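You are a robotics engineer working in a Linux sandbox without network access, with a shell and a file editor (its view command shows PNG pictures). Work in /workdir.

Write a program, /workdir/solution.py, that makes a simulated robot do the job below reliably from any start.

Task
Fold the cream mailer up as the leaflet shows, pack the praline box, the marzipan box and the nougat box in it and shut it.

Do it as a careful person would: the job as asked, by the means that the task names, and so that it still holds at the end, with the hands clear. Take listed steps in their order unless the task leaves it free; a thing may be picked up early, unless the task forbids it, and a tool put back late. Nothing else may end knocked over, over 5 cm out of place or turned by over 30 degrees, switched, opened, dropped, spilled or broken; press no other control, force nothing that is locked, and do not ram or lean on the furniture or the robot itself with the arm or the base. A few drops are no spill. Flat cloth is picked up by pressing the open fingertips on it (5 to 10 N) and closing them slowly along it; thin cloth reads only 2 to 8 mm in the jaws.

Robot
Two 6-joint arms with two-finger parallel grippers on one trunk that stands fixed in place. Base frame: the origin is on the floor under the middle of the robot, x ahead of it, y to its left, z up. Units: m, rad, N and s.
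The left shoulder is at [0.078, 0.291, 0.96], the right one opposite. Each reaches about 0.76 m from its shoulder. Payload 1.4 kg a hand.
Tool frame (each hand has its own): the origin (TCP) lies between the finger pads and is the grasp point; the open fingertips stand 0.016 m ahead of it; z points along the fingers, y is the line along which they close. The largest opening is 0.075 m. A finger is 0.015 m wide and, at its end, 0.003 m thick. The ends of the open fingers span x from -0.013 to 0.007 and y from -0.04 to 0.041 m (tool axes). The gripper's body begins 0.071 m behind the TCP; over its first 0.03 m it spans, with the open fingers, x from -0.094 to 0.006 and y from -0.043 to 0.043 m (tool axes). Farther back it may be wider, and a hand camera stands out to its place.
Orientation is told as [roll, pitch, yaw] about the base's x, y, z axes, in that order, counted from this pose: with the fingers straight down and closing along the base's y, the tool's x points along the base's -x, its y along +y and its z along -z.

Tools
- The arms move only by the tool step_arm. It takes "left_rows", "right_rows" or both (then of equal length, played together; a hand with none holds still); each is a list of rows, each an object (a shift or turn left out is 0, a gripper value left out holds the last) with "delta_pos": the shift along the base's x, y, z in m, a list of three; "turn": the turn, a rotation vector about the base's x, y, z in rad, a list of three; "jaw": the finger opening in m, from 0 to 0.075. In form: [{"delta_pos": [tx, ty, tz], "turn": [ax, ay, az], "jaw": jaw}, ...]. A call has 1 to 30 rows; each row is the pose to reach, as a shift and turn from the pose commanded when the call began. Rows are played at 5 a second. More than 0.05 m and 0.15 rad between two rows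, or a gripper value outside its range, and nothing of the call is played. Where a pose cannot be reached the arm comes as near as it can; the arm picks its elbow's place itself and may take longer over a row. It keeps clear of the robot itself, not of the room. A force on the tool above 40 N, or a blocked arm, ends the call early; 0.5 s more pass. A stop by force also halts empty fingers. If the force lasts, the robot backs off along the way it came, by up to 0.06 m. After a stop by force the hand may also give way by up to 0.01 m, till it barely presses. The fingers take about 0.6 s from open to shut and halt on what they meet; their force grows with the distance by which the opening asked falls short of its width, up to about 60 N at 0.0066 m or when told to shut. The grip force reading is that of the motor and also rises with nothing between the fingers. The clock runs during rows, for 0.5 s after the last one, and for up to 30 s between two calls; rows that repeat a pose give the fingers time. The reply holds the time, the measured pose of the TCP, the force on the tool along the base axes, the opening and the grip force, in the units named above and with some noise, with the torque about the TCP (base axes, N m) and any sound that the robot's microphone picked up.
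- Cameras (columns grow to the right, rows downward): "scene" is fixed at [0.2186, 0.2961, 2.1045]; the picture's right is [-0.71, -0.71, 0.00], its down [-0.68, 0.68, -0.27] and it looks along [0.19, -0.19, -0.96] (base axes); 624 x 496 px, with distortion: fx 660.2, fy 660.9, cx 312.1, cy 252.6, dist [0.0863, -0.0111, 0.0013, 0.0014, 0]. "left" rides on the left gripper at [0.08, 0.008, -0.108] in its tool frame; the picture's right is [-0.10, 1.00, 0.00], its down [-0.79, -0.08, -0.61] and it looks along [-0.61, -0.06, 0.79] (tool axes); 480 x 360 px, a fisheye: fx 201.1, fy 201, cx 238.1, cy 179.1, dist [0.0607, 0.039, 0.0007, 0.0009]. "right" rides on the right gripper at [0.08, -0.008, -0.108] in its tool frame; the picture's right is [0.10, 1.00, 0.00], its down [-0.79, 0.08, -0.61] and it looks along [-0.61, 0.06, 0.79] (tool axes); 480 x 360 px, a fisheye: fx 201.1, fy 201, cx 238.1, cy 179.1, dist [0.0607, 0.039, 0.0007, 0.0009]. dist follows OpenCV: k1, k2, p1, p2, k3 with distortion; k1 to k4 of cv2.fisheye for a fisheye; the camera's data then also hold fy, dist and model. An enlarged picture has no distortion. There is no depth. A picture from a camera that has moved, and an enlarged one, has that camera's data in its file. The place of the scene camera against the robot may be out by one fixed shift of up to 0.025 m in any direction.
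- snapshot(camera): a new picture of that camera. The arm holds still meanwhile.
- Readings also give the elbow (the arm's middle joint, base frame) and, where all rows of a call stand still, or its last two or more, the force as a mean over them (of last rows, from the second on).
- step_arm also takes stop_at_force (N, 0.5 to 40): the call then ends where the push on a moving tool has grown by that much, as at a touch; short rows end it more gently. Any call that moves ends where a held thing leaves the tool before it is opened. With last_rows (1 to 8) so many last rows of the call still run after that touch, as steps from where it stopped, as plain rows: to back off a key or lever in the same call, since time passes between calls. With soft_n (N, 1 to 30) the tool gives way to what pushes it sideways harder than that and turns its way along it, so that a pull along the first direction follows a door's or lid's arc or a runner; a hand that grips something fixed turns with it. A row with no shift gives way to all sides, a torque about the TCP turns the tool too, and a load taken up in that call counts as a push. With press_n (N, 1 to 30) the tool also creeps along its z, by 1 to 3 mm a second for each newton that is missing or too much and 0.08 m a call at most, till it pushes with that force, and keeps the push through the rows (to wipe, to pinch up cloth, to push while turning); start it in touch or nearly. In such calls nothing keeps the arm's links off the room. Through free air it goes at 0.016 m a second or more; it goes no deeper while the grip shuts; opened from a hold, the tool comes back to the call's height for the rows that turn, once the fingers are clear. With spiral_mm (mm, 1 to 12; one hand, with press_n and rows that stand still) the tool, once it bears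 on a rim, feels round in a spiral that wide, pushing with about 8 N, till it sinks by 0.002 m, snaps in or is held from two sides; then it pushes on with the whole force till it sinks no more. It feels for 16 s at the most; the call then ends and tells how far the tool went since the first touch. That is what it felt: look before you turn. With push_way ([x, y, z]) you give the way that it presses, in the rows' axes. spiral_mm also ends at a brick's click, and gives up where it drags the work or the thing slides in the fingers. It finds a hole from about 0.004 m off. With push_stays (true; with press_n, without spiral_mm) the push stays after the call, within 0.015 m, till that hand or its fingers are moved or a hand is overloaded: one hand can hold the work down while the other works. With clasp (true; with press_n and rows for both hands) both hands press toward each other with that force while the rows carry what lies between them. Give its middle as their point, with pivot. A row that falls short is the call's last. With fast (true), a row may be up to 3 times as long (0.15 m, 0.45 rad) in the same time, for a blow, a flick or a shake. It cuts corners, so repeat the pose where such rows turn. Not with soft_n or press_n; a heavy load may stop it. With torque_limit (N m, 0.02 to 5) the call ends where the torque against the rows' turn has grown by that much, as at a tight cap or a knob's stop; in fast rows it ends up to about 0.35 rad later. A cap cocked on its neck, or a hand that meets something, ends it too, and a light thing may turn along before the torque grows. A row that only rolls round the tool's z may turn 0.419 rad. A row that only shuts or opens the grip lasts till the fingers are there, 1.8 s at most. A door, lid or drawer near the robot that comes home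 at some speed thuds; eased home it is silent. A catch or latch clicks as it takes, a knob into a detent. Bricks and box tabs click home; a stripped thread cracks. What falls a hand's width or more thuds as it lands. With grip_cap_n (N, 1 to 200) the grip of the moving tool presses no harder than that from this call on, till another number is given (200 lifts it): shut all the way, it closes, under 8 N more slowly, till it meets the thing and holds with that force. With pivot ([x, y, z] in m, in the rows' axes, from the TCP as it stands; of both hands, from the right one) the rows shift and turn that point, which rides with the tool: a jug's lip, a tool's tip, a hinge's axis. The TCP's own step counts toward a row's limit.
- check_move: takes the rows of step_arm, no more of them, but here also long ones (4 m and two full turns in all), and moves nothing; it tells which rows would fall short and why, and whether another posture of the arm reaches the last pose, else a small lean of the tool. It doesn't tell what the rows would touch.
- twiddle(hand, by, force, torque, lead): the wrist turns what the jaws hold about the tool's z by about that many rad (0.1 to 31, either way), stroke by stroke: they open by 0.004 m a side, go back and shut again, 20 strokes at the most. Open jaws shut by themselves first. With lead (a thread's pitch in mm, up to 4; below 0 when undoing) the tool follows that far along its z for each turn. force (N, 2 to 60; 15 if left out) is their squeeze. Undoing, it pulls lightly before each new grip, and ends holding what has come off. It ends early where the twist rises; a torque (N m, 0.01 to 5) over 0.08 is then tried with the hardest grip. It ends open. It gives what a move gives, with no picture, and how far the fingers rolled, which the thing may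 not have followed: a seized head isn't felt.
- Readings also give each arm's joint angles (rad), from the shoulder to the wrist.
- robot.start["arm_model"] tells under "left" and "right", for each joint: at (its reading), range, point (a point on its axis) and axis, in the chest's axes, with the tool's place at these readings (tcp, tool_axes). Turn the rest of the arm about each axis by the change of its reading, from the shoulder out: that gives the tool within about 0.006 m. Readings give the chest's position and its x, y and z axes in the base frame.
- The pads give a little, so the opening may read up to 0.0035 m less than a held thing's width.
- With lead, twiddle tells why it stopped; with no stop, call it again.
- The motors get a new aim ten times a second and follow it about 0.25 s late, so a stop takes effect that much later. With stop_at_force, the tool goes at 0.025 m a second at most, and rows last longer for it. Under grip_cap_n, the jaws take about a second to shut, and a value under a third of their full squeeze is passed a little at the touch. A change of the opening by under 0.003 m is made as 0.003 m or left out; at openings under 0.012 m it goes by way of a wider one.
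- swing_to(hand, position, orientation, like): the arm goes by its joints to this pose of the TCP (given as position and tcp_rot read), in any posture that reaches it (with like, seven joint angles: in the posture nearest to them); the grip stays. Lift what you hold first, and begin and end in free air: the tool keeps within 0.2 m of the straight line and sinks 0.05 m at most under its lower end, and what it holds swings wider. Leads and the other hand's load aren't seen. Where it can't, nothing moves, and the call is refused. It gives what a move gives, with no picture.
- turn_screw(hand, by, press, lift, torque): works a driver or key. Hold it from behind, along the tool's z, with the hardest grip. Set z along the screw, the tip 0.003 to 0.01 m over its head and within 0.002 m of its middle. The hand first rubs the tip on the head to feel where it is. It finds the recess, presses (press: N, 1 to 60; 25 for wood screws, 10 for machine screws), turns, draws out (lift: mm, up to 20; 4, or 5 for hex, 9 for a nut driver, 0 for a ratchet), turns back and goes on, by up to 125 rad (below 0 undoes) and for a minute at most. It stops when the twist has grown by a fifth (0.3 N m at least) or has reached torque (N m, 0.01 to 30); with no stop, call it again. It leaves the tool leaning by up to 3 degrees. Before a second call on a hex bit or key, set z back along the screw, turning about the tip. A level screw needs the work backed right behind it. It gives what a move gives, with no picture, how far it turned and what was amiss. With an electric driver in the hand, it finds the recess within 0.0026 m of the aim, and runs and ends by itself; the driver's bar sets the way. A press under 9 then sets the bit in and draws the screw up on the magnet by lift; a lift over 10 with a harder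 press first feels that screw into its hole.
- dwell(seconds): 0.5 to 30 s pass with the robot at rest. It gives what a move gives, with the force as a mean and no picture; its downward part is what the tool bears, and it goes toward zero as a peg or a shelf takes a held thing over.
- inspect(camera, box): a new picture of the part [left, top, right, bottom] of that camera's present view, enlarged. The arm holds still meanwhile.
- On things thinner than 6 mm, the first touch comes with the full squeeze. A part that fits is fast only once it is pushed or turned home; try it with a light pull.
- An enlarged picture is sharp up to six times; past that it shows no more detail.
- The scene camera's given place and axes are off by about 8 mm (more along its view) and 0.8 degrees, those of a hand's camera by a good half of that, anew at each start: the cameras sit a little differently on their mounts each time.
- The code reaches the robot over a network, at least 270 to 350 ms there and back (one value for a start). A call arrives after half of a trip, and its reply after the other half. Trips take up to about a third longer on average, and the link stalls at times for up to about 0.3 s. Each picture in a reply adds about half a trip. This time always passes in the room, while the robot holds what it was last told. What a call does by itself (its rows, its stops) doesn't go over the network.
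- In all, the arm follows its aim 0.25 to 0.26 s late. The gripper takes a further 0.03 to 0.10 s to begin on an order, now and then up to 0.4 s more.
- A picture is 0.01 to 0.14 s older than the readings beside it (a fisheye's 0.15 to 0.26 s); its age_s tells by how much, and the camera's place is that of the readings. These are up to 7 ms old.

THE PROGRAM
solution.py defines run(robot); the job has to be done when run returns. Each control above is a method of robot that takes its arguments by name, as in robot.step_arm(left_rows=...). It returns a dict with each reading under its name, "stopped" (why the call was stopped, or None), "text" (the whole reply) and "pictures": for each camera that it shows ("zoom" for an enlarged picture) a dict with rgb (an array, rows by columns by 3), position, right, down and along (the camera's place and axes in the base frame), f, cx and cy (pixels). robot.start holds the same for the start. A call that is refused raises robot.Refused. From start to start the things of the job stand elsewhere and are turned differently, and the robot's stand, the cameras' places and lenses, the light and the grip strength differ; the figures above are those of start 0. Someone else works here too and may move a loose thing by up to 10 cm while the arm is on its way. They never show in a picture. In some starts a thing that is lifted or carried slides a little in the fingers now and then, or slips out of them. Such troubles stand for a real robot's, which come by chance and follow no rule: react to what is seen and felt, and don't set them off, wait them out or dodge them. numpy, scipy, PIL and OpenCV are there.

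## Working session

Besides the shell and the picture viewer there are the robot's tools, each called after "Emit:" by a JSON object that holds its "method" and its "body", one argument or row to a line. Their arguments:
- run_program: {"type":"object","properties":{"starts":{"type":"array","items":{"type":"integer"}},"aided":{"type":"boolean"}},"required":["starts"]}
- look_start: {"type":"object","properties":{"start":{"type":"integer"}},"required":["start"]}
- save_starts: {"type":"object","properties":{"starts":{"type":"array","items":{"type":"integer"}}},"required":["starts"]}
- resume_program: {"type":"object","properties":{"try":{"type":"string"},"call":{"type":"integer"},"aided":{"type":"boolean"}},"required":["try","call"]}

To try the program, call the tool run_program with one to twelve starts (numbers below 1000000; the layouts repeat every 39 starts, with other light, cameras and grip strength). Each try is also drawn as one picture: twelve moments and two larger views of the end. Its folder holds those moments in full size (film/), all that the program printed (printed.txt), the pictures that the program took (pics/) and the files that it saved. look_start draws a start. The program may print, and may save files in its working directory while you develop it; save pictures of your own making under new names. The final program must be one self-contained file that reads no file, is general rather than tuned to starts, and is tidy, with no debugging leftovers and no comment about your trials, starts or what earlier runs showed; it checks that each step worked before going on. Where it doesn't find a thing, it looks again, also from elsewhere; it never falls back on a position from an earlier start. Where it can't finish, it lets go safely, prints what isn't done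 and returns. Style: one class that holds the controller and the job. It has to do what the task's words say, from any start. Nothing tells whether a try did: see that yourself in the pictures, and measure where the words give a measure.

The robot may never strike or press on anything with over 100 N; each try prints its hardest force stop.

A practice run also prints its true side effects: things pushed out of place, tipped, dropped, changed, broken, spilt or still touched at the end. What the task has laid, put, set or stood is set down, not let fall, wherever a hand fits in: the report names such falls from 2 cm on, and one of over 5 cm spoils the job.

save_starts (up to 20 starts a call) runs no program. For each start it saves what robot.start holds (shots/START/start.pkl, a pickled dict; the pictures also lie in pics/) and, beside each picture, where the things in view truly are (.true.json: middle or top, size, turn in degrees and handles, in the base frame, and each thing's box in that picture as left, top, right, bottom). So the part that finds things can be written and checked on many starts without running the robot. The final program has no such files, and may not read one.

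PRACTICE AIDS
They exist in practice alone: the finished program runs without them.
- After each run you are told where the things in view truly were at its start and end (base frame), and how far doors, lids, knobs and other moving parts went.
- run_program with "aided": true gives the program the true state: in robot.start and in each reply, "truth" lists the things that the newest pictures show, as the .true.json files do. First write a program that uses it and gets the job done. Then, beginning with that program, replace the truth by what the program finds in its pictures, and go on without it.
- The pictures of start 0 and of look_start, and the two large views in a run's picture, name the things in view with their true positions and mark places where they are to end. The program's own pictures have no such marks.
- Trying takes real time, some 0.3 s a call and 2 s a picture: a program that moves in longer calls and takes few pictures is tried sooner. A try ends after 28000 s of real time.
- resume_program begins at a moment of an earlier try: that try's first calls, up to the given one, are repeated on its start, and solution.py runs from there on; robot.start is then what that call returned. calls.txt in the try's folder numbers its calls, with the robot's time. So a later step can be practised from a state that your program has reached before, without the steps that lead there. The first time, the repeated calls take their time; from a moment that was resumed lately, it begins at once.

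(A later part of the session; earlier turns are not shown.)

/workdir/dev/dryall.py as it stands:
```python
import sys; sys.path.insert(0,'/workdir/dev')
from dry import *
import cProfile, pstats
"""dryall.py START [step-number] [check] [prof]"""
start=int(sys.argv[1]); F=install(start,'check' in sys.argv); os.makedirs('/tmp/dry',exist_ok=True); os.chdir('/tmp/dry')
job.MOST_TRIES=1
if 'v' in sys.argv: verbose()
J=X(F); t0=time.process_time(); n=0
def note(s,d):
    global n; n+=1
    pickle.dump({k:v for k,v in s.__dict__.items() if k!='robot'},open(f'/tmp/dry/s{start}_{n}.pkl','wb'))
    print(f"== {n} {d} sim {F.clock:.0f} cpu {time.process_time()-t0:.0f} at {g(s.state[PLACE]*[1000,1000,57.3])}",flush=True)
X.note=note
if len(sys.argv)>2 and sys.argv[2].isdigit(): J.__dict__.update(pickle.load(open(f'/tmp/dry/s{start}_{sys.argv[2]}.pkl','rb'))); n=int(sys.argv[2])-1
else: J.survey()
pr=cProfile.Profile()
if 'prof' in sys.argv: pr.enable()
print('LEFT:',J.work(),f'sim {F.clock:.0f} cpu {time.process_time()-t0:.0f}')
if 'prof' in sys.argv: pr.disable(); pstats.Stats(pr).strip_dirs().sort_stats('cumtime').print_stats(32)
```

```bash
cd /workdir; cat dev/resume.txt; echo; cat dev/sol_full.py; wc dev/job.py; grep -n "def \|^class " dev/job.py
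```

```text
060_start19 174
J.set_folds({"back":86})
J.until=("holding the front wall for the right",)

import os, sys
os.environ['OMP_NUM_THREADS']='1'
sys.path.insert(0,'/workdir/dev')
import cv2; cv2.setNumThreads(1)
from exp import *
def run(robot):
    out=sys.stdout; sys.stdout=open('out.txt','w',buffering=1); job.MOST_TRIES=3
    spec=open('/workdir/dev/resume.txt').read().split('\n')
    try:
        if 'arm_model' not in robot.start or robot.start.get('clock',1)>0.5:
            name,call=spec[0].split(); J=X(robot,(name,int(call))); J.tries=Counter(); exec('\n'.join(spec[1:]))
        else:
            J=X(robot); J.survey()
        print('LEFT',J.work(),J.reading['clock'])
    except SystemExit: pass
    except Exception:
        import traceback; traceback.print_exc(file=sys.stdout)
    sys.stdout=out
  2281  16178 133877 dev/job.py
65:def turn(vector):
69:def linked(axes, points, angles, parents):
81:def turn_of(matrix):
85:def unit(vector):
89:def wrapped(angle):
93:def sind(angle):
97:def cosd(angle):
101:def make_panels():
103:    def whole(half):
130:def outer_edge(name):
138:def raster(outlines, holes=()):
146:def look_up(table, uv, *index):
152:def covered(mask, uv, *index):
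156:def make_hand():
172:def make_edges():
218:def project(view, points):
237:def sample(image, pixels):
243:class Setback(Exception):
247:class MailerJob:
248:    def __init__(self, robot):
270:    def learn_arm(self, hand):
284:    def read_pose(self, hand):
288:    def read_joints(self, hand):
292:    def forward(self, hand, q):
298:    def inverse(self, hand, place, axes, q):
310:    def sag(self, hand, q):
315:    def true_pose(self, hand, q, state=None):
323:    def joints_for(self, hand, place, axes, guess):
333:    def pose(self, hand):
336:    def resync(self, hand):
342:    def plan(self, hand, aims, pace):
373:    def reach(self, hand, place, axes, guess):
379:    def leverage(self, hand, row):
384:    def command(self, hand, row):
393:    def force(self, hand):
400:    def move(self, ways, pace=30, trimmed=False, cap=200):
411:    def travel(self, ways):
422:    def correct(self, hand, firm=None):
432:    def steer(self, hand, aims, chunk=3, pace=8, within=2.0, tries=3, trimmed=False, cap=200):
445:    def cut_up(self, orders):
456:    def play(self, orders, cap):
484:    def fold(self, name):
487:    def set_folds(self, folds):
491:    def basis(self):
494:    def world(self, point):
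497:    def local(self, point):
501:    def attitude(heading=0.0, lean_u=0.0, lean_v=0.0):
506:    def aim(self, point, axes=None, jaw=None, force=(0, 0, 0), torque=(0, 0, 0), at=(0, 0, 16), **more):
520:    def frames(self, state=None):
527:    def make_view(self, camera, picture):
539:    def unhidden(self, view):
555:    def snap(self, camera):
558:    def camera_pose(self, view, state):
564:    def seat_camera(self, hand, views):
577:        def seated(change):
580:        def pixels(change, points):
601:    def edge_points(self, rots, shifts, eye, pick=slice(None)):
613:    def crossings(rots, shifts, eye, points):
621:    def edges_in_sight(self, view, state, every=1):
638:    def pixel_values(image, pixels, *index):
642:    def match_edges(self, view, state, reach):
665:    def edge_maps(view, spread):
676:    def support(self, views, state, moves=np.zeros((1, 2))):
686:    def search(self, views):
690:        def around(k, step):
713:    def sweep(self, views):
728:    def edge_system(self, view, state, match):
744:    def camera_twists(self, view, state):
749:    def loosen(self, shift, yaw, folds=np.zeros(len(NAMES))):
753:    def track(self, views, reaches=(4, 3, 2, 2), start=None):
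779:    def top_view(self, view, height, pitch):
789:    def tints(self, view):
791:        def split(colour):
802:    def off_blank(self, points):
806:    def find_table_edge(self, views):
818:    def find_leaflet(self, view):
836:    def treat_evidence(self, view, name):
838:        def above(value, limit, width):
850:    def search_treat(self, view, name, height):
869:    def fit_treat(self, views, name, centre, yaw):
892:    def search_blank(self, view, near=None):
921:    def scene(self, folds, place=None, tip=("front", 0.0)):
931:    def body(self, hand, q, jaw):
939:    def obstacle(self, hand):
942:    def room(self, points, scene, touch, other, least=-np.inf):
962:    def slack(self, hand, q):
968:    def own_room(self, hand, q):
976:    def rehearse(self, hand, aims, other=None, least=0.0):
998:    def insist(self, plan, *given):
1008:    def go_to(self, hand, aim):
1010:        def detours(axes):
1039:    def get_to(self, hand, aim):
1048:    def vantage(self, hand, target, far, ahead, aside, spin=0):
1059:    def park(self, hand, first=0):
1070:    def survey(self):
1094:    def lookout(x, y, lean):
1097:    def overview(self):
1110:    def calibrate(self, hand):
1130:    def take_bearings(self, view):
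1143:    def apart(first, second):
1147:    def locate(self, views, thorough=False):
1178:    def led(self):
1182:    def free(self):
1185:    def glance(self, hand):
1191:    def look(self):
1202:    def spot_treat(self, view, name):
1215:    def find_treat(self, name):
1228:    def course(self, *stops, step=8):
1238:    def at_rest(self, path):
1248:    def effort(self, name, aim, folds, rests, press):
1262:    def grasp(spot, into, side):
1267:    def pinches(self, name):
1286:    def on_panel(name, grasp, scene, jaw=0.0, back=0.0, **more):
1292:    def find_hold(self, hand, bodies, scenes, spots):
1314:    def press(self, hand, aim, force):
1319:    def landing(aim, force):
1324:    def let_go(self, *hands):
1329:    def plan_grip(self, hand, name, start, scenes, bodies):
1342:    def clear_of(name):
1346:    def pinch(self, hand, name, grasp):
1355:    def gripping(self, hand):
1358:    def check_pinch(self, hand):
1362:    def holding(self, hand, scene, press=0.0, **more):
1365:    def lead(self, hand, path, press=0.0, stay=0, heave=lambda folds: 0.0):
1378:    def sprung(self):
1382:    def relax(self, hand):
1385:    def tow(self, hand, goal):
1393:    def release(self, hand):
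1399:    def leeway(self, places):
1410:    def suppose(self, places, plan):
1423:    def places_near(self, x, y, yaw, inset=0.06):
1430:    def flat_places(self):
1437:    def arrange(self, plan, places, within=np.inf):
1449:    def bring(self, goal):
1463:    def route(self, goal):
1480:    def plan_slide(self, places):
1512:    def slide(self, places, force=8.0):
1528:    def leant(self, hand, point):
1536:    def by_flap(self, name, axes, far, height, jaw=28, force=(0, 0), aside=0.0, **more):
1543:    def lift_by_edge(self, hand, name, axes, push):
1567:    def push_over(self, name, axes, first, last, aside=0.0):
1572:        def at(angle, gap, pushing):
1586:    def bodies(self, hand, aims, other=None):
1591:    def wing_axes(self, aims_for, leans):
1605:    def plan_wing(self):
1614:    def raise_wing(self):
1634:    def plan_back(self):
1651:    def raise_back(self):
1671:    def plan_crease(self, grasp):
1682:    def crease_front(self):
1684:        def plan(start):
1693:        def plan_from_here():
1714:    def plan_push(self):
1731:    def push_aims(self, grasp, angle):
1735:    def farthest(self, hand, name, grasp, first):
1739:    def push_front(self):
1764:    def thread(self, hand, station, keys, ways):
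1778:        def blocked(i, first, second):
1799:    def touching(self, name, spot, axes, scene, gap=0.0, force=0.0, back=0.0, **more):
1808:    def swayed(self, name, angle):
1815:    def plan_swing(self, hand, name, last):
1821:        def station(angle, axes):
1828:    def push_spot(self, hand, name):
1834:    def swing_aims(self, hand, name, turning, last):
1839:        def at(angle, gap=0.0, share=0.0, back=0.0, sway=last):
1849:    def swing_flap(self, hand, name, last):
1861:    def roll_aims(self, side, along, lean_v, under):
1869:        def axes(lean):
1903:    def plan_roll(self, hand, other=None):
1916:    def roll_side(self, hand):
1940:    def find_top(self, hand, u, v, scenes, bodies):
1953:    def press_top(self, hand, aim, force):
1960:    def plan_side(self, hand, start):
1975:    def loose_ears(self, side):
1978:    def joints_at(self, hand, aim):
1981:    def take_front(self, side):
1983:        def plan():
1995:    def rolled(self, side):
1998:    def press_side(self, hand):
2013:    def latch(self, folds):
2024:    def loose_flaps(self, hand):
2028:    def plan_flaps(self, hand):
2033:        def plan(held, lid):
2051:    def fold_flaps(self, hand):
2062:    def box_places(self):
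2065:    def shut_aims(self, u, heading, lean_u):
2069:        def at(lid, tuck, lean, jaw=None, push=2.0, gap=0.0, up=0.0, **more):
2086:    def plan_shut(self):
2101:    def shut(self):
2125:    def pick_aims(self, name, way):
2135:    def place_aims(self, name, way, lean):
2142:    def plan_pick(self, name):
2152:    def plan_place(self, name, way):
2159:    def pack(self, name):
2177:    def inside(self, name):
2180:    def carry(self, name, way, lean):
2209:    def check_grip(self, name):
2215:    def height_of(self, name):
2220:    def next_step(self):
2248:    def let_go_of_all(self):
2262:    def work(self):
```

```bash
cd /workdir; cat dev/o.sh; cat dev/batch.sh
```

```text
#!/bin/bash
# o.sh RUN [from-pattern]: condensed out.txt
for d in /workdir/runs/$1*; do echo "--- $(basename $d)"; sed -n "/${2:-^==}/,\$p" $d/out.txt | sed "s/\['stops so far[^]]*\]//; s/(the readings are from after the stop)//; s/; the commanded pose is now the measured one//; s/  */ /g" | grep -v "peak [0-9]* [0-9]*s r=1[0-9][0-9],1[78]" | cut -c1-${3:-200}; done
#!/bin/bash
export OMP_NUM_THREADS=1 OPENBLAS_NUM_THREADS=1; mkdir -p /tmp/out
for s in "$@"; do nice python3 /workdir/dev/dryall.py $s > /tmp/out/$s.txt 2>&1; done
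```

Emit:
{"method": "resume_program", "body": {
  "try": "060_start19",
  "call": 174,
  "aided": true
}}

```text
start 19: the program ran to its end; ended at 775 s after 71 calls; force stops 0; side effects: parcel front is still touched; picture: runs/061_start19/film.png
truly, at the start (base frame, m): cream mailer middle [0.438, 0.0, 0.721], turned -62.0 degrees; praline box middle [0.552, -0.409, 0.739], turned 108.0 degrees; cream mailer inside top [0.442, 0.002, 0.723], turned -62.0 degrees; marzipan box middle [0.528, -0.335, 0.738], turned 108.0 degrees; nougat box middle [0.503, -0.26, 0.738], turned 108.0 degrees; cream mailer left front ear middle [0.312, 0.056, 0.721], turned to -0.0 degrees (shut 90.0, open 0.0); cream mailer left outer wall middle [0.381, 0.106, 0.721], turned to -0.0 degrees (shut 90.0, open 0.0); cream mailer left wall top middle [0.365, 0.137, 0.721], turned to 0.0 degrees (shut 90.0, open 0.0); cream mailer front wall middle [0.363, -0.04, 0.721], turned to 0.0 degrees (shut 90.0, open 0.0); cream mailer left inner wall middle [0.348, 0.167, 0.721], turned to 0.0 degrees (shut 90.0, open 0.0); cream mailer left back ear middle [0.461, 0.136, 0.721], turned to 0.0 degrees (shut 90.0, open 0.0); cream mailer right front ear middle [0.416, -0.135, 0.721], turned to -0.0 degrees (shut 90.0, open 0.0); cream mailer back wall middle [0.514, 0.041, 0.721], turned to -0.0 degrees (shut 90.0, open 0.0); cream mailer right outer wall middle [0.495, -0.105, 0.721], turned to -0.0 degrees (shut 90.0, open 0.0); cream mailer left lid wing middle [0.54, 0.169, 0.721], turned to 0.0 degrees (shut 90.0, open 0.0); cream mailer right wall top middle [0.512, -0.136, 0.721], turned to 0.0 degrees (shut 90.0, open 0.0)
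truly, at the end (base frame, m): cream mailer middle [0.425, 0.205, 0.721], turned -91.0 degrees; praline box middle [0.552, -0.409, 0.739], turned 108.0 degrees; cream mailer inside top [0.429, 0.205, 0.723], turned -91.0 degrees; marzipan box middle [0.528, -0.335, 0.738], turned 108.0 degrees; nougat box middle [0.503, -0.26, 0.738], turned 108.0 degrees; cream mailer front wall middle [0.369, 0.206, 0.753], turned to 87.7 degrees (shut 90.0, open 0.0); cream mailer left front ear middle [0.372, 0.315, 0.752], turned to 0.0 degrees (shut 90.0, open 0.0); cream mailer left outer wall middle [0.427, 0.325, 0.722], turned to 0.6 degrees (shut 90.0, open 0.0); cream mailer back wall middle [0.481, 0.204, 0.753], turned to 86.3 degrees (shut 90.0, open 0.0); cream mailer left wall top middle [0.428, 0.36, 0.722], turned to 1.2 degrees (shut 90.0, open 0.0); cream mailer left back ear middle [0.491, 0.311, 0.751], turned to -19.3 degrees (shut 90.0, open 0.0); cream mailer right front ear middle [0.391, 0.119, 0.753], turned to 86.4 degrees (shut 90.0, open 0.0); cream mailer lid middle [0.505, 0.203, 0.832], turned to -21.1 degrees (shut 90.0, open 0.0); cream mailer left lid wing middle [0.509, 0.303, 0.831], turned to -4.7 degrees (shut 90.0, open 0.0); cream mailer right inner wall middle [0.423, 0.106, 0.789], turned to 71.7 degrees (shut 90.0, open 0.0); cream mailer left inner wall middle [0.428, 0.394, 0.723], turned to 0.1 degrees (shut 90.0, open 0.0)
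truly, parts that move: cream mailer left front ear turns from 90 (shut) to 0 (open) degrees: -0 at the start, -0 to -0 on the way, 0 at the end; cream mailer left outer wall turns from 90 (shut) to 0 (open) degrees: -0 at the start, -0 to 0.7 on the way, 0.6 at the end; cream mailer left wall top turns from 90 (shut) to 0 (open) degrees: 0 at the start, 0 to 1.3 on the way, 1.2 at the end; cream mailer front wall turns from 90 (shut) to 0 (open) degrees: 0 at the start, 0 to 89.2 on the way, 87.7 at the end; cream mailer left inner wall turns from 90 (shut) to 0 (open) degrees: 0 at the start, 0 to 0.1 on the way, 0.1 at the end; cream mailer left back ear turns from 90 (shut) to 0 (open) degrees: 0 at the start, -19.3 to 0 on the way, -19.3 at the end; cream mailer right front ear turns from 90 (shut) to 0 (open) degrees: -0 at the start, -0 to 89.9 on the way, 86.4 at the end; cream mailer back wall turns from 90 (shut) to 0 (open) degrees: -0 at the start, -0 to 91.6 on the way, 86.3 at the end
```

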